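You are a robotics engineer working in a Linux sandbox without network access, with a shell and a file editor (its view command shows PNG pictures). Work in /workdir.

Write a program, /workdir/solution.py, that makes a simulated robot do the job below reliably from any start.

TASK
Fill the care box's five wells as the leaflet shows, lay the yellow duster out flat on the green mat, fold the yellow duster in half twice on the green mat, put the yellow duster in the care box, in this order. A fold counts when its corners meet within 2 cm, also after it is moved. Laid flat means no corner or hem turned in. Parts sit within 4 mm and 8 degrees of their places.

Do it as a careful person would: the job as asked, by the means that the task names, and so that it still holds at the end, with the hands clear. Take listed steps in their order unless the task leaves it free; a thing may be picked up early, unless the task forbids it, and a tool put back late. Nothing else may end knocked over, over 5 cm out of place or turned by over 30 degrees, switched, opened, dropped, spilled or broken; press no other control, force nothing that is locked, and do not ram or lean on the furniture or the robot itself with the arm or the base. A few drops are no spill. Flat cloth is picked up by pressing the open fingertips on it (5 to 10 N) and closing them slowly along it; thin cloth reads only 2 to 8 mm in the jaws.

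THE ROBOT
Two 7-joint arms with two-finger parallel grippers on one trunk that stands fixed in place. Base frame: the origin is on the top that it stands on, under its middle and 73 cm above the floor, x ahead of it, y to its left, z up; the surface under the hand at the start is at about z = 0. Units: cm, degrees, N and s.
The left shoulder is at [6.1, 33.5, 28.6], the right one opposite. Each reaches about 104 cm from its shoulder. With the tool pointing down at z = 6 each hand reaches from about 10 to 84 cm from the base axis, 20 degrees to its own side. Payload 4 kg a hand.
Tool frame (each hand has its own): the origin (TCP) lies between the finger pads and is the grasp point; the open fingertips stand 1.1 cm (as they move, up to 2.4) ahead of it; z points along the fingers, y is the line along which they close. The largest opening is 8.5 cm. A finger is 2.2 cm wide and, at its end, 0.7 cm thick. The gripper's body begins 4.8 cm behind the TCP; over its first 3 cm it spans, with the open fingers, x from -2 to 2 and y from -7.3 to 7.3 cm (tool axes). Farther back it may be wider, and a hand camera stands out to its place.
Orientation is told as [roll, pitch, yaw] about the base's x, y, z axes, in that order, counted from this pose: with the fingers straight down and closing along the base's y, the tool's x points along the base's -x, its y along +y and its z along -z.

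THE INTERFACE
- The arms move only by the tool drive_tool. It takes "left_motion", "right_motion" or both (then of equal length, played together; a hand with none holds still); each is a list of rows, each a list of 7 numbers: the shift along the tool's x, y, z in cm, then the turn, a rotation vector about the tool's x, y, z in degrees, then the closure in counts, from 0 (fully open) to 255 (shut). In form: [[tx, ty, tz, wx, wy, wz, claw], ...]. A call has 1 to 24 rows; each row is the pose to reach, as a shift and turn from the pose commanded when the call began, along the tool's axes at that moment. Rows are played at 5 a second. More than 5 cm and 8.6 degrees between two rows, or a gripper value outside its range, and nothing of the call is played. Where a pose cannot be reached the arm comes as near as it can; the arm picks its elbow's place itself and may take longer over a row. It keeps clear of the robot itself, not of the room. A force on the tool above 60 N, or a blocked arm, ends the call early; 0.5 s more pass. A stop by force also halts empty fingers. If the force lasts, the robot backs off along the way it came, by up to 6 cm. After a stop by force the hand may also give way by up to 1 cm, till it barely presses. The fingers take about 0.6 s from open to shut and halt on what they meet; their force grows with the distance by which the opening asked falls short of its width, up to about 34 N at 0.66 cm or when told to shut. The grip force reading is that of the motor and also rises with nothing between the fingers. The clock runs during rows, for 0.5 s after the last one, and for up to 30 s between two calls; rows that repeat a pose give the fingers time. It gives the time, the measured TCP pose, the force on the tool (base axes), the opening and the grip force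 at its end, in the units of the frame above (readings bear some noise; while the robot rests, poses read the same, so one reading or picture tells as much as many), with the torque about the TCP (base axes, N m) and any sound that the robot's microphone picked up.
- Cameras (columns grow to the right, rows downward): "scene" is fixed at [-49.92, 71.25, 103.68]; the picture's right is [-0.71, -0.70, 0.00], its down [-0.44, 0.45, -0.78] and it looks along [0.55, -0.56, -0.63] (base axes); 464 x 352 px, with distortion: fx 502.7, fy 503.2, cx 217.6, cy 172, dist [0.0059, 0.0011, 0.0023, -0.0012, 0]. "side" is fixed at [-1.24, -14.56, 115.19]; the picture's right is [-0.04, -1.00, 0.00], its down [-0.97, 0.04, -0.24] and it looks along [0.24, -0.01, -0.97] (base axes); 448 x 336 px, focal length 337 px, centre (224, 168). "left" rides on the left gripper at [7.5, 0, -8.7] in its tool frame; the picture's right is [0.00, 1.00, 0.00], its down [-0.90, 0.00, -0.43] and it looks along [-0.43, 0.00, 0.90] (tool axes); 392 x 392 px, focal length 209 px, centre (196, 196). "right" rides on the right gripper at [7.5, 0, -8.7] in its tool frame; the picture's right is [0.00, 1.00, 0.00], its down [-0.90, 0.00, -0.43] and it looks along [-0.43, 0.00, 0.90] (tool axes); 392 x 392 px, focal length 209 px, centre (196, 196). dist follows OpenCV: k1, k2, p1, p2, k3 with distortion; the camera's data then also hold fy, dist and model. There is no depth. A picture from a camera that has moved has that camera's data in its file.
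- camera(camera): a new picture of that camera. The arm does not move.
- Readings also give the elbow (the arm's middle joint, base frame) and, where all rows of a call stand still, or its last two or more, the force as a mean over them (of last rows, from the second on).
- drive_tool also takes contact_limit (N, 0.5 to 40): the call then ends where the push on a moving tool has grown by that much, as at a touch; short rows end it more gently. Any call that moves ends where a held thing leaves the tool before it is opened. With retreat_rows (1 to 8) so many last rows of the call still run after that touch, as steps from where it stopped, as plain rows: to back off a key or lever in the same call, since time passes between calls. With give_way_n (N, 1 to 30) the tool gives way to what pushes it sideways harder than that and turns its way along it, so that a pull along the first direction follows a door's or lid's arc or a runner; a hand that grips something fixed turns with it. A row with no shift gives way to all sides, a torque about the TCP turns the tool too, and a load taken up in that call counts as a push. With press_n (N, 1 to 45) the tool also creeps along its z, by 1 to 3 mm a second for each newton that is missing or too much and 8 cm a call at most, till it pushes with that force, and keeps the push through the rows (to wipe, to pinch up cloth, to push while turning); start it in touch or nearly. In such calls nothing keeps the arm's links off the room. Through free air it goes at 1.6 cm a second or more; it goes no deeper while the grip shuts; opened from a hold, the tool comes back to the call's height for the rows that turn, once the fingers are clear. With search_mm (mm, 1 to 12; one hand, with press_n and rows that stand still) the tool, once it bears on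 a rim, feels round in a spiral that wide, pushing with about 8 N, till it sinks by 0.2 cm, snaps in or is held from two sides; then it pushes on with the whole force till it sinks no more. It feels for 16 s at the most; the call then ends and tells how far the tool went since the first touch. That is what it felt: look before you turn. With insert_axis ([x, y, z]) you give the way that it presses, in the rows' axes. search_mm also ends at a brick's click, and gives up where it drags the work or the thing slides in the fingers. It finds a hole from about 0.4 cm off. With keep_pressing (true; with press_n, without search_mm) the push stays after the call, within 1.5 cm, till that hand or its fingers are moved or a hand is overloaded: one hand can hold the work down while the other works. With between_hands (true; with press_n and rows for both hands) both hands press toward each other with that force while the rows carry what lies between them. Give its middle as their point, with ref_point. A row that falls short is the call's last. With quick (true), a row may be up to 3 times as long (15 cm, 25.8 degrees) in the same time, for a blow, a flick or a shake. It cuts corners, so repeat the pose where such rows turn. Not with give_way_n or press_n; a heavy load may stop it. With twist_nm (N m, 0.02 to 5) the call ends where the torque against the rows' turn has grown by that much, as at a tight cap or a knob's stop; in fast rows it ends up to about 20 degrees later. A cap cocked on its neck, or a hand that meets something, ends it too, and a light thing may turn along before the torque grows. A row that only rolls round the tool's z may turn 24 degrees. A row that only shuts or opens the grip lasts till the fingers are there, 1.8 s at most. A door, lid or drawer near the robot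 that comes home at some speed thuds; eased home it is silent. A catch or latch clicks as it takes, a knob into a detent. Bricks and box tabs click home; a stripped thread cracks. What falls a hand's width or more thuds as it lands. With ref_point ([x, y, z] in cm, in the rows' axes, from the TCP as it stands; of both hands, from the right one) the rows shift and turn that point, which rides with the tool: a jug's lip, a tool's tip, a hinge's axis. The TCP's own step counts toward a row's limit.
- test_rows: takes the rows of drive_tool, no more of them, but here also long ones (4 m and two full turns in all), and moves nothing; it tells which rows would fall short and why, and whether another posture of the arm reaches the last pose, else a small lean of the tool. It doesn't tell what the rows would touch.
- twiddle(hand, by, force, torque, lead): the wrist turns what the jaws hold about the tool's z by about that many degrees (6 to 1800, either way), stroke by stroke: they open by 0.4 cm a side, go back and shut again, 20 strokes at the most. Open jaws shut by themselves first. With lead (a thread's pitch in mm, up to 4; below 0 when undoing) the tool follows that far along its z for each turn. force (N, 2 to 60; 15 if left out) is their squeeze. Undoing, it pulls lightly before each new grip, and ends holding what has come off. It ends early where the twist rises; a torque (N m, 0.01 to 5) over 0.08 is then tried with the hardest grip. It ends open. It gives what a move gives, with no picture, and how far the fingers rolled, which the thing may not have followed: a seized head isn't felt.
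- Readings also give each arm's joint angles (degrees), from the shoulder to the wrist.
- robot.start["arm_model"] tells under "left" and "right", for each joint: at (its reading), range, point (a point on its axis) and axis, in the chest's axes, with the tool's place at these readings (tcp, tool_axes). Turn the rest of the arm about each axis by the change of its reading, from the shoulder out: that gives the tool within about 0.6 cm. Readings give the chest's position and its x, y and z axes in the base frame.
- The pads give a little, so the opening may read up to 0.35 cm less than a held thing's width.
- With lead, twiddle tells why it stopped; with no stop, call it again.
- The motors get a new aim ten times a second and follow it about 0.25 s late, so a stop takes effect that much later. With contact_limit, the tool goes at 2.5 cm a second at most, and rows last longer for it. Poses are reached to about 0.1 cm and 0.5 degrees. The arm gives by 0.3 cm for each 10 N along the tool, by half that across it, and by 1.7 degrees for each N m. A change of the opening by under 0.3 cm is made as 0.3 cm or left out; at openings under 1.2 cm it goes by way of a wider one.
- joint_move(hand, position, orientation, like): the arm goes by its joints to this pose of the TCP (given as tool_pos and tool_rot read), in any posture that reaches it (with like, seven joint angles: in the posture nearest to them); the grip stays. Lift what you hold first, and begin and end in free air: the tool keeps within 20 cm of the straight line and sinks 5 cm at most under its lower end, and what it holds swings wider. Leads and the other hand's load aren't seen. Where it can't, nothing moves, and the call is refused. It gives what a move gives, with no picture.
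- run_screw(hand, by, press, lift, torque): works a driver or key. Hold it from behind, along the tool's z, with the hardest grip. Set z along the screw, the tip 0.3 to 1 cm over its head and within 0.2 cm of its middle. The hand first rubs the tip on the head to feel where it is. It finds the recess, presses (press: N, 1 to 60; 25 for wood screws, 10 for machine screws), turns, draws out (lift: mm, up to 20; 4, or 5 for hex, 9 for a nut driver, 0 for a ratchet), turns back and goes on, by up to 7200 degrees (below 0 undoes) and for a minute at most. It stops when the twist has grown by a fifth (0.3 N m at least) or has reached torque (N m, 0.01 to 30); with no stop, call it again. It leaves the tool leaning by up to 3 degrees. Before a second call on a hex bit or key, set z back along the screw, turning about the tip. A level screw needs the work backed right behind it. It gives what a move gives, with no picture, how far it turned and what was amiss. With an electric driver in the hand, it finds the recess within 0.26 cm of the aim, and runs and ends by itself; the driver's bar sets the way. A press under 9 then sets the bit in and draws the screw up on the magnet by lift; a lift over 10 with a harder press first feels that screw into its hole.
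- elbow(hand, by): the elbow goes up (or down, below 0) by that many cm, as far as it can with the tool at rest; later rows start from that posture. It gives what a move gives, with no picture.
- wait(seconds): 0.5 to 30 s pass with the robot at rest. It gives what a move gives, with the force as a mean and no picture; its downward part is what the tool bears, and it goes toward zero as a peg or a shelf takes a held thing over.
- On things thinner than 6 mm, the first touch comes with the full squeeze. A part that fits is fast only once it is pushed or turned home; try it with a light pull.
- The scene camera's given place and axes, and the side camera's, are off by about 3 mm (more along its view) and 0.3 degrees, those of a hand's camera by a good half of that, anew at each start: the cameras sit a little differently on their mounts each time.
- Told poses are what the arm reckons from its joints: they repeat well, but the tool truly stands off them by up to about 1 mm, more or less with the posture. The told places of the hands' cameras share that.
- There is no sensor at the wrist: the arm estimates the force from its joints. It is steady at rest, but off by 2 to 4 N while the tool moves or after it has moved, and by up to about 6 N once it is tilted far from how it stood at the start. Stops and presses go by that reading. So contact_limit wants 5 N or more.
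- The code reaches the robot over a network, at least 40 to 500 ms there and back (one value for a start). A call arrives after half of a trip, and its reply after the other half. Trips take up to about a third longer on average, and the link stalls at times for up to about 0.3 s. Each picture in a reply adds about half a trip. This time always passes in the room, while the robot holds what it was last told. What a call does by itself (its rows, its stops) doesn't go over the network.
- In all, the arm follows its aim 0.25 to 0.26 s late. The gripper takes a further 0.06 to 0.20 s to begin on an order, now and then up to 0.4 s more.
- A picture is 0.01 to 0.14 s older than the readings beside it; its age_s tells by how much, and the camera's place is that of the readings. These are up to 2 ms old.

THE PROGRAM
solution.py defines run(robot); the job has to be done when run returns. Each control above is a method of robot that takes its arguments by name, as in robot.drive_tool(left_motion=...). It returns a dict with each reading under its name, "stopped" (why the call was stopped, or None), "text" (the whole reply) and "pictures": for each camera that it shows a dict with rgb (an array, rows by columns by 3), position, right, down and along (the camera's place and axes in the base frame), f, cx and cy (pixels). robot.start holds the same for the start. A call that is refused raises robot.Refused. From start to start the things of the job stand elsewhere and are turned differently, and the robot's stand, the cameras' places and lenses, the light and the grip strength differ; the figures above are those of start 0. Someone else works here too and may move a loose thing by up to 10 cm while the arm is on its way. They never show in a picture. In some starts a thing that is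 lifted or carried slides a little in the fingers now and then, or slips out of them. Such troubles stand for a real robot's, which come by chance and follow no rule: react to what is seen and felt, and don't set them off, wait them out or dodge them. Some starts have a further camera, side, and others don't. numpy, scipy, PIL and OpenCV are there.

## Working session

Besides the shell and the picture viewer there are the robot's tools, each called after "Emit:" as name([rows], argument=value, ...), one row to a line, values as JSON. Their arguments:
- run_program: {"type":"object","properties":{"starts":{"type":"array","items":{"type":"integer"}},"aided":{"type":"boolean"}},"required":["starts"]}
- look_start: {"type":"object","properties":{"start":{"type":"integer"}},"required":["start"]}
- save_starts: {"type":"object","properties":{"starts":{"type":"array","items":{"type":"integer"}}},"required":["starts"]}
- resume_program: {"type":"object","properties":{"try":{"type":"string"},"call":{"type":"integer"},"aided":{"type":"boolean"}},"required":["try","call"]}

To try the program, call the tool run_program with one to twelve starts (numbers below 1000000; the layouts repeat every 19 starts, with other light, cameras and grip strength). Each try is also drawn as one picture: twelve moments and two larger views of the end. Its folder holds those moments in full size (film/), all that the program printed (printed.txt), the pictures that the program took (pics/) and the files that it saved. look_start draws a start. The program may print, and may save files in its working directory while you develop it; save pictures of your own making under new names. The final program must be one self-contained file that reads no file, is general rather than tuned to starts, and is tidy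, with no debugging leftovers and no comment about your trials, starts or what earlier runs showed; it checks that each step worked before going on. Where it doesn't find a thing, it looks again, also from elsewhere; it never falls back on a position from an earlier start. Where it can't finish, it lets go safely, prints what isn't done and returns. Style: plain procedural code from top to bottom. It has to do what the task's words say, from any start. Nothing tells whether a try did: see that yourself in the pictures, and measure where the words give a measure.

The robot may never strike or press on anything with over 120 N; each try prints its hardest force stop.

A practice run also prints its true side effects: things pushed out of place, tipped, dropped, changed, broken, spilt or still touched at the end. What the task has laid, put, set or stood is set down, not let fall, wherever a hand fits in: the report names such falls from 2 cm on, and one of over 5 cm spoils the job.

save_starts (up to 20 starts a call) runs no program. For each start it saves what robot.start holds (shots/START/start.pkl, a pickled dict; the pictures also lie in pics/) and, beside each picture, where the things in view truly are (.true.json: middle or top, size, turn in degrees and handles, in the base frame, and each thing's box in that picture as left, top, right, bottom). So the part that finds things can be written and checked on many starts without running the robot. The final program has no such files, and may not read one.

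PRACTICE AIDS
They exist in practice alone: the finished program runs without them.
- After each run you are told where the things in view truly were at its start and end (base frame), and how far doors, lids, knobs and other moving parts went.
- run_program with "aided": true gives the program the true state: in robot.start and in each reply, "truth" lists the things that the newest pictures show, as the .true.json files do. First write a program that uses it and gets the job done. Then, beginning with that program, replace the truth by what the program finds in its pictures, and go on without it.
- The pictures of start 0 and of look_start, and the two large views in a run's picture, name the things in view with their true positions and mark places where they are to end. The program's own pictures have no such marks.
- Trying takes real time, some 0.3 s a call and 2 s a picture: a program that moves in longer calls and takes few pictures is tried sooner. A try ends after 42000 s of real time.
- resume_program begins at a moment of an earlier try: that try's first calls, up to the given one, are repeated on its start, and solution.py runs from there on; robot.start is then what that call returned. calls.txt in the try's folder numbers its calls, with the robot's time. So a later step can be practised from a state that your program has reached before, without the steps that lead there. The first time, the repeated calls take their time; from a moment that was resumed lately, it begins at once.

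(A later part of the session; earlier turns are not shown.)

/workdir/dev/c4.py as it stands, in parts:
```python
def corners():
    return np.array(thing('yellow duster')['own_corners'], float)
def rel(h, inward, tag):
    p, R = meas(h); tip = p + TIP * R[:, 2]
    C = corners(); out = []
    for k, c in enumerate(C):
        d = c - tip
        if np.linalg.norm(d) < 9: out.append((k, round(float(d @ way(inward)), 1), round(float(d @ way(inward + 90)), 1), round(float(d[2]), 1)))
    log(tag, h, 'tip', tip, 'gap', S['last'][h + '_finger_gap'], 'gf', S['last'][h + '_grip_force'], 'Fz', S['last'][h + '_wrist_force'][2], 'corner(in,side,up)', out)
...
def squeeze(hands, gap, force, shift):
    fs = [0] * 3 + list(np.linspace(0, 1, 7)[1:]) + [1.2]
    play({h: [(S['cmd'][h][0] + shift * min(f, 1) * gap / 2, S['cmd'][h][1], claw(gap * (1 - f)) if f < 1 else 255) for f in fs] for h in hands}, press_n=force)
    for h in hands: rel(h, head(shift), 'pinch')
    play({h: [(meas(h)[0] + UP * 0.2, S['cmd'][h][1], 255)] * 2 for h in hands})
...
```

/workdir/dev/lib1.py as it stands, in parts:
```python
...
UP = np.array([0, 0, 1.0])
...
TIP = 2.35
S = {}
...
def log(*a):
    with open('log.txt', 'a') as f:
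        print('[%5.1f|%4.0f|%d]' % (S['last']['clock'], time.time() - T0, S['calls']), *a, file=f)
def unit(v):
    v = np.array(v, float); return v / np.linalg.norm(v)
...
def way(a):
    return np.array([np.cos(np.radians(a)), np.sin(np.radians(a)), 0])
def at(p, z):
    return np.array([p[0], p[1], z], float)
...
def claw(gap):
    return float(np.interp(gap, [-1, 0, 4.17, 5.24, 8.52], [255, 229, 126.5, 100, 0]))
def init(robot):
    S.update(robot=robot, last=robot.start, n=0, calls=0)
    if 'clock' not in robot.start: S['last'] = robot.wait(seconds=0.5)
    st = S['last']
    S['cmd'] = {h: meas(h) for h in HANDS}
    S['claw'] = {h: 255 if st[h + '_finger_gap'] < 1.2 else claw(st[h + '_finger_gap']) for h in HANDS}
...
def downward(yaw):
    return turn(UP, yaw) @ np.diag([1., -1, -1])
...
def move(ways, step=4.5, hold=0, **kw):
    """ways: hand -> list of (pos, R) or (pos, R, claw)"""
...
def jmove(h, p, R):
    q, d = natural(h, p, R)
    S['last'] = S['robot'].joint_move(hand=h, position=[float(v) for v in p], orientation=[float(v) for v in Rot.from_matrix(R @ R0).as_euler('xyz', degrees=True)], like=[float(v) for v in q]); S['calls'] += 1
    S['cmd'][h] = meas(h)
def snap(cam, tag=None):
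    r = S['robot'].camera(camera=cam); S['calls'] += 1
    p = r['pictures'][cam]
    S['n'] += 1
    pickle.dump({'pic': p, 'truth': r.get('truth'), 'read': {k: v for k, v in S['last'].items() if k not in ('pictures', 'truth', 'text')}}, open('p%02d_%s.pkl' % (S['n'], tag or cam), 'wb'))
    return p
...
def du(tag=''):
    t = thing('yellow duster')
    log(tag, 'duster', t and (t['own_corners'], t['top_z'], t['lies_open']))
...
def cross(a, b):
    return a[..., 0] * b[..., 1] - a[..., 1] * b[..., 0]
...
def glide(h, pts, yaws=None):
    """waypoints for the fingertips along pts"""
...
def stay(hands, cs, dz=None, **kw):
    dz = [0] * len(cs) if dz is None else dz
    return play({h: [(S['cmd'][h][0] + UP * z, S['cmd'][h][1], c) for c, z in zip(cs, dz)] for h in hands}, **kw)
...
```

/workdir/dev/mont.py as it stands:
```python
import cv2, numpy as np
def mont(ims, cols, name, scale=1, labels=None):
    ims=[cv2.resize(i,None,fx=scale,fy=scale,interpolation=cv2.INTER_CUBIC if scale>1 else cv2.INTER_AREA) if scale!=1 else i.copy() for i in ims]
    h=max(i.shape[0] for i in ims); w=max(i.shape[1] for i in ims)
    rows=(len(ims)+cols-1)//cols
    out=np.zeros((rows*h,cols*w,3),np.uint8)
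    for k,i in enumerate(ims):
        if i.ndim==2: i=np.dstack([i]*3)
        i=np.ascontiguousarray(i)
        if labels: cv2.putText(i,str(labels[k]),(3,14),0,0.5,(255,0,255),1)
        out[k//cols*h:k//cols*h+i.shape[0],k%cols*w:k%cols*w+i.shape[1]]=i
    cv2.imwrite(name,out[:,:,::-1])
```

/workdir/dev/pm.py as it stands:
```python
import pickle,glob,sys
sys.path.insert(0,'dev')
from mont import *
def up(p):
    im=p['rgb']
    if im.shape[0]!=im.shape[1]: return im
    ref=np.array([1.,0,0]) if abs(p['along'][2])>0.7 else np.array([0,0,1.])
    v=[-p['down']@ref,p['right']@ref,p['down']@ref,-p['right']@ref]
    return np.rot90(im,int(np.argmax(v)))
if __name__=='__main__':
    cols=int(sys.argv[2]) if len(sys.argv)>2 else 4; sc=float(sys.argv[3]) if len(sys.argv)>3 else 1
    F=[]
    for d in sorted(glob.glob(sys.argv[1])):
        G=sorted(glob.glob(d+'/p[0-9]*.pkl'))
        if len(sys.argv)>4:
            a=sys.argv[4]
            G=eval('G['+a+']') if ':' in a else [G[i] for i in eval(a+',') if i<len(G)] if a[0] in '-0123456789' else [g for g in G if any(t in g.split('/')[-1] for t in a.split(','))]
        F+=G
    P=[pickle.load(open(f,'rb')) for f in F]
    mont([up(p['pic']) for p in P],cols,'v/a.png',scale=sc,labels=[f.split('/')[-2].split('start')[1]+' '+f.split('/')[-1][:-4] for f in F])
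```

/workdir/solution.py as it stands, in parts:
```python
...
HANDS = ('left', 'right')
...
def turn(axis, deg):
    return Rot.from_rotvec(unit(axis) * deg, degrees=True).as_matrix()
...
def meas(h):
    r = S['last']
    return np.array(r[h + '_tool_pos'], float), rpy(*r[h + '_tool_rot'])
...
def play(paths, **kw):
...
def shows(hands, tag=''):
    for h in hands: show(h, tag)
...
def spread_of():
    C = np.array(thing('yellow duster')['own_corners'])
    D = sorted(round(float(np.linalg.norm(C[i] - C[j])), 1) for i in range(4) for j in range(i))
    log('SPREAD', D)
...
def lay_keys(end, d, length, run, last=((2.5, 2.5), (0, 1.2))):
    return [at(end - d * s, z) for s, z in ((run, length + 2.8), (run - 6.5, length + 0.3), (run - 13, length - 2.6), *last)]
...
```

Emit:
resume_program(try="runs/012_start3", call=69, aided=true)

```text
start 3: the program ran to its end; ended at 231 s after 12 calls; force stops 0; side effects: none; picture: runs/016_start3/film.png
truly, at the start (base frame, cm): oak oil bottle middle [14.6, -27.8, 5.3], turned -8.0 degrees; beeswax jar middle [27.3, -42.5, 2.4], turned 67.0 degrees; green touch-up pot middle [13.8, 6.9, 2.8], turned -33.0 degrees; blue touch-up pot middle [17.2, -8.5, 2.8], turned 113.0 degrees; cork block middle [16.9, -20.5, 3.5], turned -62.0 degrees; yellow duster middle [32.2, 60.8, 1.7], its own corners [[40.7, 66.2, 0.1], [33.2, 57.6, 0.2], [18.7, 56.3, 0.1], [33.5, 67.2, -4.9]], 30% lying open; green mat top [39.5, 23.5, 0.2], turned -90.0 degrees; care box top [44.1, -13.5, 0.8], turned -90.0 degrees; care box middle [41.0, -13.5, 1.8], turned -90.0 degrees; care leaflet middle [65.4, -19.0, 13.3], turned -90.0 degrees
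truly, at the end (base frame, cm): oak oil bottle middle [14.6, -27.8, 5.3], turned -8.0 degrees; beeswax jar middle [27.3, -42.5, 2.4], turned 67.0 degrees; green touch-up pot middle [13.8, 6.9, 2.8], turned -33.0 degrees; blue touch-up pot middle [17.2, -8.5, 2.8], turned 113.0 degrees; cork block middle [16.9, -20.5, 3.5], turned -62.0 degrees; yellow duster middle [44.4, 12.6, 1.0], its own corners [[36.2, 10.5, 1.1], [35.1, 7.0, 0.5], [35.9, 6.0, 0.6], [39.1, 15.7, 1.1]], 24% lying open; green mat top [39.5, 23.5, 0.2], turned -90.0 degrees; care box top [44.1, -13.5, 0.8], turned -90.0 degrees; care box middle [41.0, -13.5, 1.8], turned -90.0 degrees; care leaflet middle [65.4, -19.0, 13.3], turned -90.0 degrees
```

```bash
cd /workdir; for d in runs/015* runs/016*; do echo $d; cut -c1-200 $d/log.txt; done; python3 dev/pm.py 'runs/01[56]*' 4 0.9
```

```text
runs/015_start3
[186.5|   1|0] start duster ([[22.9, 38.7, 0.8], [21.8, 7.8, 0.3], [53.0, 6.3, 0.4], [53.3, 37.9, 0.3]], 1.5, 0.97)
[186.5|   1|0] grip pose left [25.  37.2  0.3] yaw 90 tilt -30 dev 0
[186.5|   1|0] grip pose right [23.9  9.3  0.3] yaw 90 tilt 0 dev 0
[194.3|  59|2] pinch left tip [27. 37.  1.] gap 0.23 gf 44.1 Fz 8.5 corner(in,side,up) [(0, -0.1, 1.9, -0.7)]
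[194.3|  59|2] pinch right tip [25.7  9.4  0.4] gap 0.23 gf 43.8 Fz 6.5 corner(in,side,up) [(1, 0.0, -1.1, -0.2)]
[195.3|  75|3] pinched duster ([[27.0, 39.1, 0.4], [25.7, 8.3, 0.3], [52.5, 6.0, 0.3], [53.4, 37.5, 0.3]], 1.8, 0.88)
[197.4| 106|4] top duster ([[39.0, 38.7, 10.9], [38.1, 7.5, 10.0], [52.6, 6.1, 0.3], [53.4, 37.5, 0.3]], 11.4, 0.54)
[199.3| 138|6] over duster ([[50.0, 38.2, 2.2], [49.4, 6.9, 1.4], [53.8, 6.6, 0.9], [53.4, 37.4, 0.4]], 2.7, 0.45)
[199.3| 138|6] over left tip [50.  36.2  1.7] gap 0.23 gf 43.3 Fz 4.2 corner(in,side,up) [(0, 0.0, 2.0, 0.5), (3, 3.4, 1.2, -1.3)]
[199.3| 138|6] over right tip [49.5  8.   1.6] gap 0.23 gf 43.9 Fz 0.7 corner(in,side,up) [(1, -0.1, -1.1, -0.2), (2, 4.3, -1.4, -0.7)]
[203.4| 204|8] opened duster ([[49.6, 37.9, 1.8], [50.1, 7.2, 1.2], [53.9, 6.5, 0.5], [53.9, 37.2, 0.4]], 2.7, 0.46)
[205.4| 223|9] gone duster ([[49.6, 37.9, 1.8], [50.6, 7.1, 1.1], [53.9, 6.5, 0.3], [53.9, 37.2, 0.4]], 1.9, 0.46)
[209.3| 244|11] fold1 duster ([[49.6, 37.9, 1.8], [50.6, 7.1, 1.1], [53.9, 6.5, 0.3], [53.9, 37.2, 0.4]], 1.9, 0.46)
[209.3| 244|11] area 446 [([40.2, 5.7], 83, 103), ([53.8, 6.7], 89, 100), ([53.5, 37.0], 94, 113), ([39.9, 38.2], 84, 93)]
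[209.3| 244|11] SPREAD [3.4, 4.6, 30.3, 30.7, 30.8, 31.7]
runs/016_start3
[212.3|   1|0] start duster ([[36.6, 36.7, 1.1], [35.8, 6.0, 0.7], [36.7, 5.2, 0.8], [36.9, 36.3, 0.3]], 2.4, 0.49)
[218.4|  81|2] pinch left tip [48.9 32.   0.6] gap 0.36 gf 40.6 Fz 19.4 corner(in,side,up) []
[218.4|  81|2] pinch right tip [39.3 32.6  0.8] gap 0.23 gf 43.8 Fz 14.2 corner(in,side,up) [(0, -0.2, -1.4, -0.5), (3, -0.3, -1.1, -0.6)]
[219.4| 107|3] pinched duster ([[37.9, 32.4, 0.3], [35.5, 6.6, 0.6], [36.4, 5.7, 0.7], [38.2, 32.4, 0.2]], 2.5, 0.44)
[221.4| 153|4] SHORT right [38.2 20.1 13.1] [38.  19.6 12.4] [69.6, 41.0, 6.7, 86.6, 16.2, 37.2, -79.0] ['stops so far: 1']
[221.4| 153|4] top duster ([[36.7, 20.5, 8.8], [35.4, 7.0, 0.7], [36.2, 6.0, 0.7], [44.1, 28.5, 5.2]], 12.4, 0.29)
[221.4| 157|5] top left tip [48.6 20.  10.6] gap 0.36 gf 44.4 Fz 2.2 corner(in,side,up) []
[221.4| 157|5] top right tip [38.8 19.9 10.2] gap 0.23 gf 43.3 Fz 0.2 corner(in,side,up) [(0, -0.6, -2.1, -1.4)]
[224.1| 215|6] over duster ([[36.8, 10.2, 1.4], [35.3, 7.0, 0.6], [36.2, 6.0, 0.7], [39.3, 15.6, 1.8]], 4.5, 0.24)
[224.1| 215|6] over left tip [48.3  9.1  2.1] gap 0.36 gf 43.9 Fz 2.9 corner(in,side,up) []
[224.1| 215|6] over right tip [38.9  9.3  2.6] gap 0.23 gf 44.0 Fz -0.1 corner(in,side,up) [(0, -0.9, -2.1, -1.2), (1, 2.3, -3.6, -2.0), (2, 3.3, -2.7, -1.9), (3, -6.3, 0.4, -0.8)]
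[226.9| 268|9] opened duster ([[36.2, 10.5, 1.1], [35.1, 7.0, 0.5], [35.9, 6.0, 0.6], [39.1, 15.7, 1.1]], 4.3, 0.25)
[228.9| 290|10] gone duster ([[36.2, 10.5, 1.1], [35.1, 7.0, 0.5], [35.9, 6.0, 0.6], [39.1, 15.7, 1.1]], 4.2, 0.24)
[230.5| 300|11] SHORT left [37.3 14.5 20.3] [49.1  9.4 15.8] [10.1, 41.3, -31.5, 81.8, 19.3, 69.2, -46.5] ['stops so far: 1']
[230.5| 300|11] SHORT right [ 32.  -16.5  26.4] [36.6  8.5 17.5] [52.1, 33.0, -5.8, 86.9, 8.5, 57.8, -59.8] ['stops so far: 1']
[230.5| 301|12] fold2 duster ([[36.2, 10.5, 1.1], [35.1, 7.0, 0.5], [35.9, 6.0, 0.6], [39.1, 15.7, 1.1]], 4.2, 0.24)
[230.5| 301|12] area 240 [([35.4, 6.8], 93, 121), ([49.5, 3.8], 89, 91), ([52.6, 18.3], 91, 107), ([35.5, 20.0], 84, 113)]
[230.5| 301|12] SPREAD [1.3, 3.7, 4.5, 6.0, 9.6, 10.2]
```

View /workdir/v/a.png

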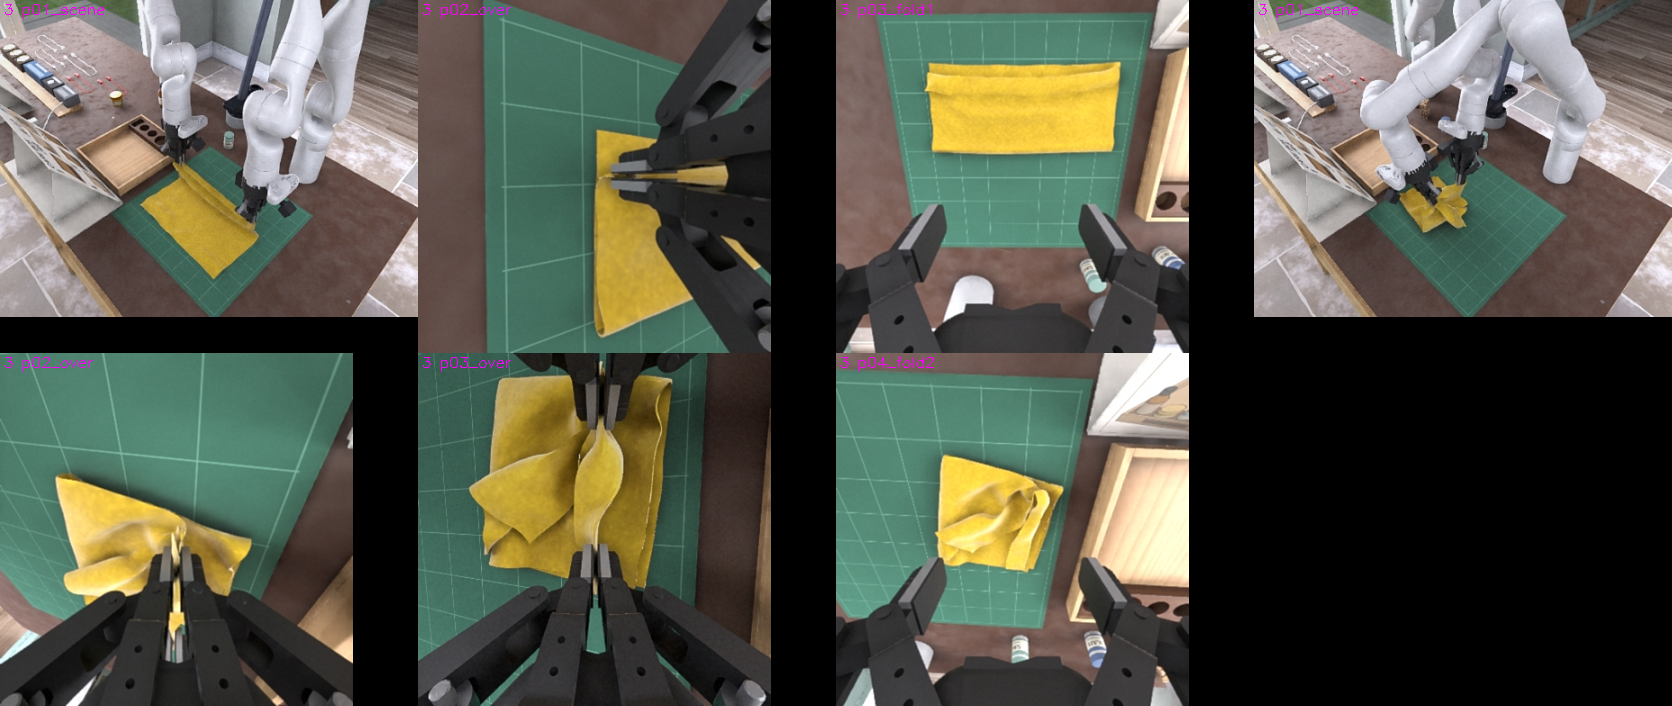

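```bash
cd /workdir; for s in 3 4 6 17; do echo "== $s"; sed -n '/VARIANT/,/fold2 duster/p' runs/012_start$s/log.txt | grep -E "pinch|eased|lifted|\] +(left|right)| (left|right) \[" | cut -c1-120; done; echo; grep -E "pinch|lifted|hang|ridge|fold2|laid" runs/011_start7/log.txt runs/010_start7/log.txt runs/009_start7/log.txt| cut -c1-170
```

```text
== 3
[215.9|1953|70] hover left [49.95, 20.69, 3.36] F [-2.1, -2.4, 3.3] gap 5.91 gf 0.0 q [ -6  53 -34  90  27  58 -36]
[215.9|1953|70] hover right [37.0, 20.53, 3.19] F [-1.3, 1.9, -0.3] gap 5.91 gf 0.0 q [ 73  54   8  78  18  42 -82]
[224.9|2047|71] pinch left [49.81, 20.75, 2.99] F [-2.3, -2.1, 10.5] gap 0.56 gf 6.2 q [ -6  53 -34  91  27  57 -36]
[224.9|2047|71] pinch right [37.62, 20.71, 3.09] F [-0.9, 0.2, 11.2] gap 1.09 gf 41.7 q [ 73  54   8  78  18  42 -82]
[225.9|2059|72] eased left [49.77, 20.74, 3.04] F [-3.7, -1.9, 4.3] gap 0.53 gf 4.4 q [ -6  53 -34  90  27  57 -36]
[225.9|2059|72] eased right [37.56, 20.63, 3.07] F [0.4, 3.1, 4.1] gap 1.09 gf 41.3 q [ 73  54   8  78  18  42 -82]
[227.6|2077|73] lifted left [49.71, 20.76, 5.14] F [-4.1, -1.3, 2.0] gap 0.36 gf 43.7 q [ -6  51 -34  90  26  59 -36]
[227.6|2077|73] lifted right [37.38, 20.6, 5.0] F [3.2, 1.6, -0.2] gap 1.09 gf 41.4 q [ 73  53   8  77  18  45 -81]
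[229.6|2099|74]  left [49.95, 34.4, 19.28] F [-6.8, -1.6, 2.1] gap 0.36 gf 43.8 q [-24  38 -38  84  21  78 -17]
[229.6|2099|74]  right [37.51, 32.86, 18.62] F [5.9, 1.2, -1.1] gap 1.06 gf 40.1 q [ 68  40   4  89  12   8 -85]
[232.6|2138|76]  left [49.86, 7.41, 3.79] F [-7.2, 0.9, 5.4] gap 0.36 gf 43.1 q [ 10  57 -34  78  24  64 -46]
[232.6|2138|76]  right [37.37, 7.31, 3.63] F [5.2, 3.1, -1.0] gap 1.09 gf 40.7 q [ 70  43  12 105  23  25 -83]
== 4
[226.2|1842|79] hover left [50.44, 30.56, 3.21] F [-0.5, 1.1, 1.2] gap 5.92 gf 0.0 q [-1 47 -6 92  4 53 -6]
[226.2|1842|79] hover right [37.53, 30.4, 3.05] F [1.6, 0.0, -1.7] gap 6.01 gf 0.1 q [ 76  66  13  50   8  59 -75]
[229.8|1883|80] pinch left [50.44, 30.57, 2.94] F [-0.8, 1.8, 11.0] gap 0.36 gf 41.3 q [-1 47 -6 93  4 52 -6]
[229.8|1883|80] pinch right [38.21, 30.71, 2.95] F [1.3, -0.1, 10.5] gap 1.04 gf 37.9 q [ 76  67  13  49   8  58 -74]
[230.8|1898|81] eased left [50.37, 30.54, 3.0] F [-1.4, 1.3, 3.0] gap 0.33 gf 40.9 q [-1 47 -6 93  4 52 -6]
[230.8|1898|81] eased right [38.1, 30.61, 2.96] F [2.1, 1.4, 5.5] gap 1.04 gf 38.7 q [ 76  66  13  49   8  58 -74]
[232.1|1914|82] SHORT right [38.2 30.7  5.4] [37.8 30.4  4.6] [75.9, 65.2, 13.2, 48.8, 7.8, 60.3, -73.8] ['stops so far:
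[232.1|1914|82] lifted left [50.35, 30.54, 5.12] F [-0.2, 0.5, 0.7] gap 0.33 gf 41.0 q [-1 45 -6 92  4 55 -6]
[232.1|1914|82] lifted right [37.84, 30.4, 4.58] F [-1.1, -0.4, -1.7] gap 1.04 gf 37.3 q [ 76  65  13  49   8  60 -74]
[234.9|1948|83]  left [50.35, 44.49, 19.25] F [-3.1, 0.9, 0.2] gap 0.33 gf 41.0 q [-15  35  -4  81   5  77  10]
[234.9|1948|83]  right [37.38, 43.05, 19.12] F [2.5, -0.9, -1.7] gap 1.04 gf 37.3 q [ 74  51   8  65   3  21 -81]
[237.9|1985|85]  left [50.22, 17.48, 3.77] F [-3.0, 2.4, 2.8] gap 0.36 gf 41.6 q [ 13  49  -6  87   1  56 -19]
[237.9|1985|85]  right [37.24, 17.54, 4.08] F [1.9, 0.0, -0.2] gap 1.04 gf 37.7 q [ 76  51  14  85  12  37 -76]
== 6
[288.7|2385|89] hover left [50.76, 10.32, 3.21] F [0.9, -1.2, -2.2] gap 6.01 gf 0.2 q [ 13  54 -20  81  13  59 -33]
[288.7|2385|89] hover right [37.67, 10.53, 3.06] F [-1.6, 0.9, 1.5] gap 5.91 gf 0.0 q [ 72  46  11  99  22  29 -84]
[297.8|2468|90] pinch left [50.87, 10.32, 2.84] F [-0.7, 4.8, 16.8] gap 0.89 gf 9.5 q [ 13  54 -20  81  13  58 -33]
[297.8|2468|90] pinch right [38.37, 10.68, 2.99] F [1.1, -0.8, 16.8] gap 1.16 gf 30.7 q [ 71  47  12  99  22  28 -84]
[299.2|2482|91] eased left [50.77, 10.34, 2.84] F [2.1, 3.1, 5.1] gap 0.79 gf 7.3 q [ 13  54 -20  81  13  58 -33]
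[299.2|2482|91] eased right [38.09, 10.54, 3.04] F [2.3, 1.4, 7.8] gap 1.12 gf 30.3 q [ 71  46  12  99  22  28 -84]
[301.3|2504|92] SHORT left [50.9 10.3  5.2] [50.6 10.3  4.6] [12.8, 52.0, -20.4, 81.1, 12.2, 60.1, -33.0] []
[301.3|2504|92] SHORT right [38.4 10.7  5.4] [38.  10.4  4.8] [70.9, 44.4, 11.0, 98.4, 21.2, 30.7, -82.4] []
[301.3|2504|92] lifted left [50.56, 10.34, 4.61] F [-0.3, -1.0, -2.3] gap 0.36 gf 33.9 q [ 13  52 -20  81  12  60 -33]
[301.3|2504|92] lifted right [37.96, 10.44, 4.82] F [0.7, -2.5, -2.2] gap 1.12 gf 29.9 q [ 71  44  11  98  21  31 -82]
[303.8|2525|93]  left [50.38, 24.53, 19.62] F [1.8, -2.0, -2.8] gap 0.36 gf 34.5 q [ -4  36 -22  81  10  77 -19]
[303.8|2525|93]  right [37.19, 23.69, 19.44] F [-0.6, -1.8, -1.8] gap 1.12 gf 30.2 q [ 68  34   4  89  13  30 -79]
[308.7|2572|95]  left [50.44, -2.47, 4.0] F [0.6, -0.4, -2.4] gap 0.36 gf 34.0 q [ 26  60 -20  64  10  68 -42]
[308.7|2572|95]  right [37.29, -2.49, 4.08] F [-1.8, -0.4, -0.4] gap 1.12 gf 30.1 q [ 69  37  18 122  26  12 -80]
== 17
[207.2|1936|70] hover left [50.32, 16.06, 3.13] F [-0.3, 1.1, 1.0] gap 5.12 gf 0.1 q [ 10  50 -14  87   8  56 -26]
[207.2|1936|70] hover right [37.33, 15.67, 3.14] F [-1.7, -0.4, 0.9] gap 5.2 gf 0.2 q [ 72  50   9  89  20  35 -81]
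[211.6|1987|71] pinch left [50.44, 15.98, 3.05] F [-1.3, 2.8, 22.4] gap 0.36 gf 33.9 q [ 10  50 -14  87   8  55 -26]
[211.6|1987|71] pinch right [38.2, 16.02, 3.0] F [-2.5, -2.7, 21.5] gap 0.4 gf 33.9 q [ 72  50  10  88  20  35 -81]
[212.6|2004|72] eased left [50.4, 16.06, 3.09] F [1.0, 1.8, 7.5] gap 0.36 gf 33.8 q [ 10  50 -14  87   8  55 -26]
[212.6|2004|72] eased right [37.89, 15.9, 3.01] F [0.9, 0.8, 10.0] gap 0.4 gf 33.4 q [ 72  50  10  88  20  35 -81]
[214.6|2030|73] SHORT right [38.2 16.   5.4] [37.6 15.7  4.5] [71.8, 48.5, 9.0, 88.3, 19.2, 37.1, -80.0] ['stops so far:
[214.6|2030|73] lifted left [50.16, 16.09, 4.87] F [-0.2, 1.5, 0.5] gap 0.36 gf 33.6 q [ 10  49 -14  86   7  58 -26]
[214.6|2030|73] lifted right [37.62, 15.66, 4.55] F [-0.4, -1.6, -0.5] gap 0.36 gf 33.6 q [ 72  48   9  88  19  37 -80]
[216.8|2056|74]  left [50.19, 29.6, 18.94] F [0.2, 1.5, 0.2] gap 0.36 gf 33.6 q [ -4  34 -14  84   6  75 -10]
[216.8|2056|74]  right [37.28, 28.42, 19.22] F [-1.9, -0.3, 1.3] gap 0.36 gf 34.1 q [ 69  37   4  89  12  19 -82]
[219.9|2100|76]  left [50.11, 2.54, 3.35] F [-0.9, 0.9, 1.5] gap 0.36 gf 33.8 q [ 24  56 -14  72   6  63 -36]
[219.9|2100|76]  right [37.23, 2.49, 3.98] F [-0.8, -0.4, 1.9] gap 0.36 gf 33.2 q [ 70  40  15 114  24  19 -82]

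runs/011_start7/log.txt:[199.6| 118|2] pinch left [49.13, 11.23, 2.93] F [0.3, -0.8, 15.5] gap 0.6 gf 7.2 q [ 19  50  -7  86   1  54 -25]
runs/011_start7/log.txt:[199.6| 118|2] pinch right [37.42, 11.41, 3.06] F [1.5, -2.3, 15.6] gap 0.72 gf 8.3 q [ 68  46   4  97  30  31 -90]
runs/011_start7/log.txt:[201.2| 138|3] lifted left [48.76, 11.39, 4.56] F [0.7, -0.2, 1.8] gap 0.39 gf 26.7 q [ 19  48  -7  86   0  57 -25]
runs/011_start7/log.txt:[201.2| 138|3] lifted right [37.22, 11.21, 4.43] F [0.9, 1.4, -0.5] gap 0.27 gf 26.6 q [ 67  45   4  97  29  33 -89]
runs/011_start7/log.txt:[203.4| 172|6] hang duster ([[36.9, 19.6, 2.5], [36.2, 19.3, 4.1], [36.1, 23.9, 3.2], [37.9, 23.5, 2.2]], 19.0, 0.08)
runs/011_start7/log.txt:[206.3| 214|9] laid duster ([[36.1, 13.3, 0.3], [35.6, 10.6, 0.3], [35.4, 13.3, 0.3], [36.8, 14.2, 0.5]], 3.8, 0.25)
runs/011_start7/log.txt:[211.5| 245|12] fold2 duster ([[36.4, 13.8, 0.3], [35.8, 11.1, 0.3], [35.7, 13.8, 0.3], [37.1, 14.7, 0.4]], 3.4, 0.27)
runs/011_start7/log.txt:[219.9| 296|15] pinch right [43.53, 1.75, 2.88] F [0.8, -4.8, 13.2] gap 0.6 gf 9.6 q [ 34  45  -8  98   1  32 -42]
runs/011_start7/log.txt:[221.4| 319|16] lifted right [43.24, 1.78, 4.64] F [0.4, 0.2, -1.2] gap 0.36 gf 26.8 q [ 34  43  -9  98   1  35 -42]
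runs/010_start7/log.txt:[197.2| 117|2] pinch left [42.46, 11.21, 2.8] F [-1.0, -0.7, 15.5] gap 0.39 gf 6.5 q [ 27  40  -6 111   7  29 -37]
runs/010_start7/log.txt:[198.8| 138|3] lifted left [42.25, 11.31, 4.56] F [-1.0, -0.6, 0.6] gap 0.33 gf 5.6 q [ 26  38  -6 110   7  32 -37]
runs/010_start7/log.txt:[201.2| 172|5] hang duster ([[39.9, 24.7, 4.3], [39.6, 22.6, 5.9], [38.1, 28.3, 5.0], [40.0, 27.7, 4.3]], 22.0, 0.11)
runs/010_start7/log.txt:[204.5| 215|8] laid duster ([[40.5, 13.1, 0.4], [39.0, 13.0, 0.3], [37.4, 13.9, 0.3], [39.0, 14.8, 0.4]], 5.4, 0.26)
runs/010_start7/log.txt:[208.5| 249|11] fold2 duster ([[41.1, 14.7, 0.4], [39.6, 14.7, 0.3], [38.1, 16.0, 0.3], [39.8, 16.6, 0.4]], 3.0, 0.27)
runs/010_start7/log.txt:[216.9| 316|14] pinch right [44.62, 2.45, 2.85] F [1.8, -3.6, 13.0] gap 0.6 gf 20.8 q [ 35  46  -8  96   2  32 -52]
runs/010_start7/log.txt:[218.5| 349|15] lifted right [44.32, 2.42, 4.61] F [0.6, 0.0, -0.6] gap 0.51 gf 18.8 q [ 35  44  -8  96   1  35 -52]
runs/009_start7/log.txt:[192.8| 803|2] pinch left [37.55, 16.29, 2.86] F [0.3, 0.0, 18.5] gap 0.57 gf 5.7 q [ 25  35  -4 124   7  21 -35]
runs/009_start7/log.txt:[192.8| 803|2] pinch right [43.51, -0.15, 2.76] F [-0.9, -4.3, 17.7] gap 0.63 gf 12.9 q [ 33  45 -10  99   6  34 -44]
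runs/009_start7/log.txt:[195.8| 853|6] lifted left [37.4, 16.48, 6.16] F [0.2, 0.7, 0.2] gap 0.33 gf 26.8 q [ 24  30  -5 122   6  28 -33]
runs/009_start7/log.txt:[195.8| 853|6] lifted right [43.3, -0.2, 5.76] F [0.3, 0.4, -0.9] gap 0.63 gf 13.4 q [ 32  42 -10  98   5  38 -44]
```

```bash
cd /workdir; cat > dev/e13.py <<'E'
def side_cam(target, dist=15, down=22, az=80):
    z = way(az) * np.cos(np.radians(down - 25 + 8)) - UP * np.sin(np.radians(down - 25 + 8))
    x = unit(UP - z * z[2]); R = np.stack([x, np.cross(z, x), z], 1)
    cam = target - dist * (way(az) * np.cos(np.radians(down)) - UP * np.sin(np.radians(down)))
    return cam - R @ [7.5, 0, -8.7], R
def run(robot):
    init(robot)
    mat = np.array([39.5, 23.5, 0]); du('start')
    C = corners(); c = C[2]
    p, R = side_cam(at(c + [-2, 0, 0], 2), 21, 38, 78); log('cam', p)
    stay(['right'], [255] * 3)
    jmove('right', p + UP * 6, R); move({'right': [(p, R)]})
    u = way(180)
    for gap, inset, shift, force in ((4.2, .4, 0, 7), (2.6, .2, 1, 7), (4.0, .1, 1, 7)):
        c = corners()[2]; log('TEST', gap, inset, shift)
        tip = at(c + [0, 1.3, 0] + u * (gap / 2 + inset), .3)
        R = downward(90)
        move({'left': [(*w, claw(gap)) for w in glide('left', [tip + UP * 8], [90])[:-1]] + [(tip + UP * (TIP + 5), R), (tip + UP * (TIP + .3), R)]})
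        squeeze(['left'], gap, force, u * max(shift, 1e-3)); du('pinched')
        stay(['left'], [255] * 3, [1, 2.5, 4]); rel('left', 180, 'up'); du(); snap('right', 'up')
        move({'left': [(S['cmd']['left'][0] - UP * 3.2 - u * shift * gap / 2 * .5, R)]}, step=1.2)
        stay(['left'], [claw(2), claw(4), claw(5), claw(5), claw(5)], [0, 0, 0, 2, 6]); du('free'); snap('right', 'free')
E
cat dev/lib1.py dev/c1.py dev/c3.py dev/c4.py dev/e13.py > solution.py; python3 dev/mock.py 3 | tail -3; grep cam /tmp/mock/log.txt
```

```text
3 done 47.19999999999999
[  0.0|   0|0] cam [14.4 45.4  4.8]
```

```bash
cd /workdir; sed -i 's/2), 21, 38, 78)/3), 22, 36, 78)/' dev/e13.py; cat dev/lib1.py dev/c1.py dev/c3.py dev/c4.py dev/e13.py > solution.py
```

```text
(no output)
```

Emit:
resume_program(try="runs/012_start3", call=60, aided=true)

```text
start 3: the program ran to its end; ended at 232 s after 27 calls; force stops 0; side effects: none; picture: runs/017_start3/film.png
truly, at the start (base frame, cm): oak oil bottle middle [14.6, -27.8, 5.3], turned -8.0 degrees; beeswax jar middle [27.3, -42.5, 2.4], turned 67.0 degrees; green touch-up pot middle [13.8, 6.9, 2.8], turned -33.0 degrees; blue touch-up pot middle [17.2, -8.5, 2.8], turned 113.0 degrees; cork block middle [16.9, -20.5, 3.5], turned -62.0 degrees; yellow duster middle [32.2, 60.8, 1.7], its own corners [[40.7, 66.2, 0.1], [33.2, 57.6, 0.2], [18.7, 56.3, 0.1], [33.5, 67.2, -4.9]], 30% lying open; green mat top [39.5, 23.5, 0.2], turned -90.0 degrees; care box top [44.1, -13.5, 0.8], turned -90.0 degrees; care box middle [41.0, -13.5, 1.8], turned -90.0 degrees; care leaflet middle [65.4, -19.0, 13.3], turned -90.0 degrees
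truly, at the end (base frame, cm): oak oil bottle middle [14.6, -27.8, 5.3], turned -8.0 degrees; beeswax jar middle [27.3, -42.5, 2.4], turned 67.0 degrees; green touch-up pot middle [13.8, 6.9, 2.8], turned -33.0 degrees; blue touch-up pot middle [17.2, -8.5, 2.8], turned 113.0 degrees; cork block middle [16.9, -20.5, 3.5], turned -62.0 degrees; yellow duster middle [40.4, 20.4, 0.5], its own corners [[23.9, 35.0, 0.9], [26.5, 4.1, 0.3], [52.0, 6.2, 0.3], [55.0, 36.6, 0.3]], 94% lying open; green mat top [39.5, 23.5, 0.2], turned -90.0 degrees; care box top [44.1, -13.5, 0.8], turned -90.0 degrees; care box middle [41.0, -13.5, 1.8], turned -90.0 degrees; care leaflet middle [65.4, -19.0, 13.3], turned -90.0 degrees
```

```bash
cd /workdir; cut -c1-200 runs/017*/log.txt; cat > dev/crop.py <<'E'
import pickle,glob,sys,cv2,numpy as np
sys.path.insert(0,'dev')
from mont import *
F=[f for g in sys.argv[1].split('+') for f in sorted(glob.glob(g))]
x0,y0,x1,y1=map(int,sys.argv[4].split(','))
mont([cv2.resize(pickle.load(open(f,'rb'))['pic']['rgb'][y0:y1,x0:x1],None,fx=float(sys.argv[3]),fy=float(sys.argv[3]),interpolation=cv2.INTER_CUBIC) for f in F],int(sys.argv[2]),'v/a.png',scale=1,labels=[f[5:8]+f.split('/')[-1][:-4] for f in F])
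E
python3 dev/crop.py 'runs/017*/p*.pkl' 3 3 120,90,290,240
```

```text
[186.5|   1|0] start duster ([[22.9, 38.7, 0.8], [21.8, 7.8, 0.3], [53.0, 6.3, 0.4], [53.3, 37.9, 0.3]], 1.5, 0.97)
[186.5|   1|0] cam [48.5 -5.5  6. ]
[199.4|  61|3] TEST 4.2 0.4 0
[206.3| 119|5] pinch left tip [50.5  7.5  0.4] gap 0.23 gf 44.2 Fz 7.6 corner(in,side,up) [(2, -1.3, 1.3, -0.1)]
[207.3| 130|6] pinched duster ([[22.7, 37.0, 0.9], [23.5, 6.1, 0.3], [51.8, 6.2, 0.3], [53.6, 37.8, 0.3]], 1.9, 0.95)
[208.6| 145|7] up left tip [50.5  7.6  4.5] gap 0.23 gf 43.8 Fz 1.3 corner(in,side,up) [(2, -1.3, 1.3, -1.1)]
[208.6| 145|7]  duster ([[23.2, 36.4, 1.0], [24.4, 5.5, 0.3], [51.8, 6.3, 3.4], [54.3, 37.0, 0.3]], 5.7, 0.93)
[212.6| 179|10] free duster ([[23.2, 36.4, 0.9], [24.4, 5.5, 0.3], [54.2, 6.7, 0.3], [54.2, 37.1, 0.3]], 1.8, 0.96)
[212.6| 180|11] TEST 2.6 0.2 1
[216.5| 215|13] pinch left tip [51.5  8.   0.4] gap 0.26 gf 5.5 Fz 4.3 corner(in,side,up) [(2, -1.3, 1.7, -0.1)]
[217.5| 229|14] pinched duster ([[23.2, 36.1, 0.9], [24.8, 5.2, 0.3], [52.7, 6.4, 0.3], [54.2, 37.3, 0.3]], 1.8, 0.96)
[218.8| 248|15] up left tip [51.4  8.1  4.7] gap 0.26 gf 6.1 Fz 0.7 corner(in,side,up) [(2, -1.1, 1.6, -1.3)]
[218.8| 248|15]  duster ([[23.6, 35.7, 1.0], [25.4, 4.8, 0.3], [52.5, 6.5, 3.4], [54.7, 36.8, 0.3]], 5.8, 0.93)
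[222.7| 288|18] free duster ([[23.6, 35.7, 0.9], [25.4, 4.8, 0.3], [55.0, 6.4, 0.3], [54.6, 36.9, 0.3]], 1.8, 0.96)
[222.7| 290|19] TEST 4.0 0.1 1
[226.4| 332|21] pinch left tip [50.9  7.7  0.4] gap 0.26 gf 8.0 Fz 7.2 corner(in,side,up) [(2, 0.0, 1.3, -0.1)]
[227.4| 346|22] pinched duster ([[23.7, 35.1, 0.9], [26.3, 4.3, 0.3], [50.7, 6.4, 0.4], [54.8, 36.8, 0.3]], 3.0, 0.91)
[228.6| 363|23] up left tip [50.7  7.7  4.6] gap 0.26 gf 8.0 Fz 2.1 corner(in,side,up) [(2, -0.0, 1.3, -0.2)]
[228.6| 363|23]  duster ([[23.9, 35.1, 1.0], [26.4, 4.2, 0.3], [50.7, 6.4, 4.4], [55.2, 36.0, 0.3]], 6.9, 0.9)
[232.0| 398|26] free duster ([[23.9, 35.0, 0.9], [26.5, 4.1, 0.3], [52.0, 6.2, 0.3], [55.0, 36.6, 0.3]], 3.1, 0.94)
```

View /workdir/v/a.png

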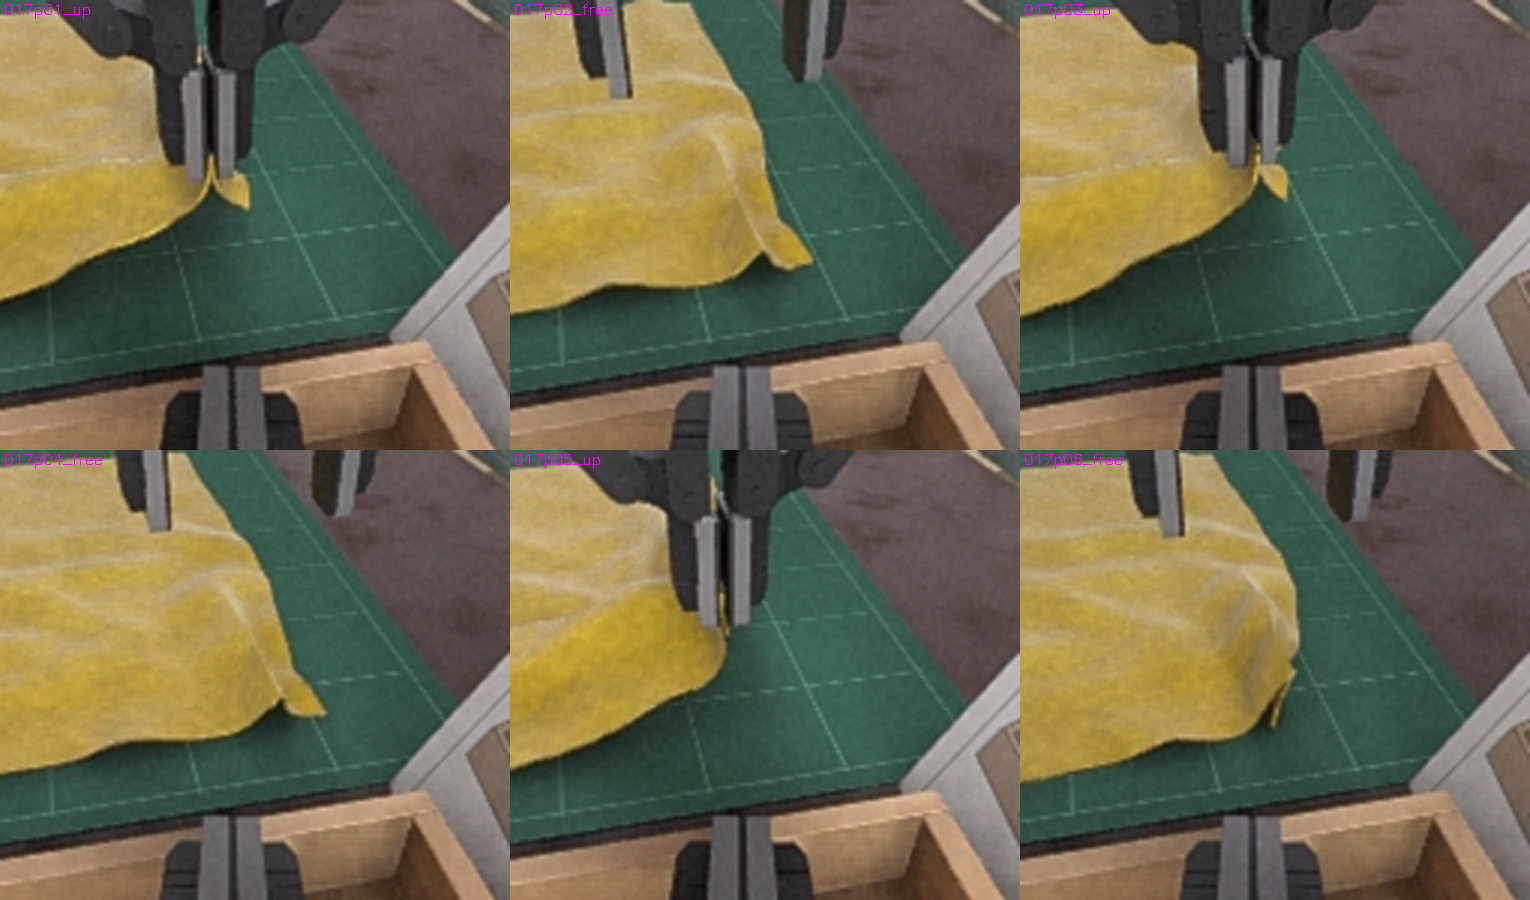

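```bash
cd /workdir; cat > dev/c5.py <<'E'
def pp(h, tip, a, tilt, swing_out=0):
    R = turn(way(a), swing_out) @ turn(way(a - 90), tilt) @ downward(a)
    return tip - TIP * R[:, 2] + UP * 1.1 * abs(np.sin(np.radians(tilt))), R
def shut(hands, gap, force, rows=6):
    fs = [0] * 3 + list(np.linspace(0, 1, rows + 1)[1:]) + [1.2]
    play({h: [(*S['cmd'][h], claw(gap * (1 - f)) if f < 1 else 255) for f in fs] for h in hands}, press_n=force)
    shows(hands, 'pinch')
    play({h: [(meas(h)[0] + UP * 0.2, S['cmd'][h][1], 255)] * 2 for h in hands})
def fold_two(mat, gap, force, tilts, tent=0, near=2.0, far=2.3):
    C = corners(); a = 0
    ym = (C[:, 1].max() + C[:, 1].min()) / 2; x0 = C[:, 0].mean()
    m = np.array([x0 + 7.8, ym, 0]); offs = {'left': 7.6 - far, 'right': near - 7.8}
    ways = {}
    for h in HANDS:
        p, R = pp(h, at(m + offs[h] * way(a), .85), a, tilts[h])
        g = 4.2 if tent and h == 'left' else gap
        if tent and h == 'right': p = p - 5 * R[:, 2]
        ways[h] = [(*w, claw(g)) for w in glide(h, [p + UP * 10 - 14 * at(R[:, 2], 0) - ([0, 12, 0] if h == 'right' else 0 * UP)], [a])[:-1]] + [(p + UP * 6 - 4 * at(R[:, 2], 0), R), (p, R)]
    move(ways)
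    if tent:
        shut(['left'], 4.2, force); du('far')
        stay(['left'], [255] * 3, [tent / 3, tent * 2 / 3, tent]); du('tent'); snap('right', 'tent')
        move({'right': [pp('right', at(m + offs['right'] * way(a), 1.2), a, tilts['right'])]}, step=2)
        stay(['right'], [claw(gap * f) for f in (.75, .5, .25)] + [255] * 3); du('near')
    else:
        shut(HANDS, gap, force); du('pinched')
    keys = lay_keys(mat + [4.6, -16, 0], way(-90), 14.2, 27)
    def pair(keys):
        out = lambda k: float(np.clip(1.8 * (k[1] - 12), 0, 40) * min(1, (k[2] - 1.2) / 7))
        return {h: [pp(h, k + offs[h] * way(b), b, tilts[h], out(k) * (h == 'right')) for k, b in keys] for h in HANDS}
    move(pair([(at(m, 8), a), (at(.7 * m + .3 * keys[0], 14), a / 2), (keys[0], 0)]), hold=1); du('hang'); shows(HANDS); snap('left', 'hang'); snap('scene')
    move(pair([(k, 0) for k in keys[1:4]] + [(keys[4] + UP * .2, 0)]), step=3); du('laid')
    play({h: [(S['cmd'][h][0] + UP * z, S['cmd'][h][1], claw(5)) for z in (0, 0, 0, 1, 3, 6, 10, 14)] for h in HANDS})
    snap('right', 'fold2'); du('fold2'); spread_of()
def run(robot):
    init(robot); du('start')
    fold_two(np.array([39.5, 23.5, 0]), *ARGS)
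E
cat > dev/mk.sh <<'E'
#!/bin/bash
# mk.sh "ARGS expr" files...
a=$1; shift; cd /workdir; (for f in lib1 c1 c3 c4 "$@"; do cat dev/$f.py; done; echo "ARGS = $a") > solution.py
E
chmod +x dev/mk.sh; dev/mk.sh "(3.0, 18, {'left': -18, 'right': 14})" c5; python3 dev/mock.py 3 | tail -1
```

```text
3 done 21.6
```

Emit:
resume_program(try="runs/012_start3", call=69, aided=true)

```text
start 3: the program ran to its end; ended at 235 s after 9 calls; force stops 0; side effects: none; picture: runs/018_start3/film.png
truly, at the start (base frame, cm): oak oil bottle middle [14.6, -27.8, 5.3], turned -8.0 degrees; beeswax jar middle [27.3, -42.5, 2.4], turned 67.0 degrees; green touch-up pot middle [13.8, 6.9, 2.8], turned -33.0 degrees; blue touch-up pot middle [17.2, -8.5, 2.8], turned 113.0 degrees; cork block middle [16.9, -20.5, 3.5], turned -62.0 degrees; yellow duster middle [32.2, 60.8, 1.7], its own corners [[40.7, 66.2, 0.1], [33.2, 57.6, 0.2], [18.7, 56.3, 0.1], [33.5, 67.2, -4.9]], 30% lying open; green mat top [39.5, 23.5, 0.2], turned -90.0 degrees; care box top [44.1, -13.5, 0.8], turned -90.0 degrees; care box middle [41.0, -13.5, 1.8], turned -90.0 degrees; care leaflet middle [65.4, -19.0, 13.3], turned -90.0 degrees
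truly, at the end (base frame, cm): oak oil bottle middle [14.6, -27.8, 5.3], turned -8.0 degrees; beeswax jar middle [27.3, -42.5, 2.4], turned 67.0 degrees; green touch-up pot middle [13.8, 6.9, 2.8], turned -33.0 degrees; blue touch-up pot middle [17.2, -8.5, 2.8], turned 113.0 degrees; cork block middle [16.9, -20.5, 3.5], turned -62.0 degrees; yellow duster middle [43.8, 14.3, 0.8], its own corners [[35.9, 21.3, 1.4], [35.8, 19.9, 0.3], [36.8, 21.9, 0.3], [36.5, 22.0, 0.5]], 26% lying open; green mat top [39.5, 23.5, 0.2], turned -90.0 degrees; care box top [44.1, -13.5, 0.8], turned -90.0 degrees; care box middle [41.0, -13.5, 1.8], turned -90.0 degrees; care leaflet middle [65.4, -19.0, 13.3], turned -90.0 degrees
```

```bash
cd /workdir; dev/mk.sh "(5.0, 16, {'left': -12, 'right': 20}, 5)" c5; python3 dev/mock.py 3 | tail -1
```

```text
3 done 27.200000000000003
```

Emit:
resume_program(try="runs/012_start3", call=69, aided=true)

```text
start 3: the program ran to its end; ended at 245 s after 13 calls; force stops 0; side effects: none; picture: runs/019_start3/film.png
truly, at the start (base frame, cm): oak oil bottle middle [14.6, -27.8, 5.3], turned -8.0 degrees; beeswax jar middle [27.3, -42.5, 2.4], turned 67.0 degrees; green touch-up pot middle [13.8, 6.9, 2.8], turned -33.0 degrees; blue touch-up pot middle [17.2, -8.5, 2.8], turned 113.0 degrees; cork block middle [16.9, -20.5, 3.5], turned -62.0 degrees; yellow duster middle [32.2, 60.8, 1.7], its own corners [[40.7, 66.2, 0.1], [33.2, 57.6, 0.2], [18.7, 56.3, 0.1], [33.5, 67.2, -4.9]], 30% lying open; green mat top [39.5, 23.5, 0.2], turned -90.0 degrees; care box top [44.1, -13.5, 0.8], turned -90.0 degrees; care box middle [41.0, -13.5, 1.8], turned -90.0 degrees; care leaflet middle [65.4, -19.0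, 13.3], turned -90.0 degrees
truly, at the end (base frame, cm): oak oil bottle middle [14.6, -27.8, 5.3], turned -8.0 degrees; beeswax jar middle [27.3, -42.5, 2.4], turned 67.0 degrees; green touch-up pot middle [13.8, 6.9, 2.8], turned -33.0 degrees; blue touch-up pot middle [17.2, -8.5, 2.8], turned 113.0 degrees; cork block middle [16.9, -20.5, 3.5], turned -62.0 degrees; yellow duster middle [46.9, 14.6, 1.0], its own corners [[37.5, 21.6, 0.6], [36.1, 18.5, 0.3], [47.9, 20.7, 0.3], [49.7, 26.1, 0.3]], 32% lying open; green mat top [39.5, 23.5, 0.2], turned -90.0 degrees; care box top [44.1, -13.5, 0.8], turned -90.0 degrees; care box middle [41.0, -13.5, 1.8], turned -90.0 degrees; care leaflet middle [65.4, -19.0, 13.3], turned -90.0 degrees
```

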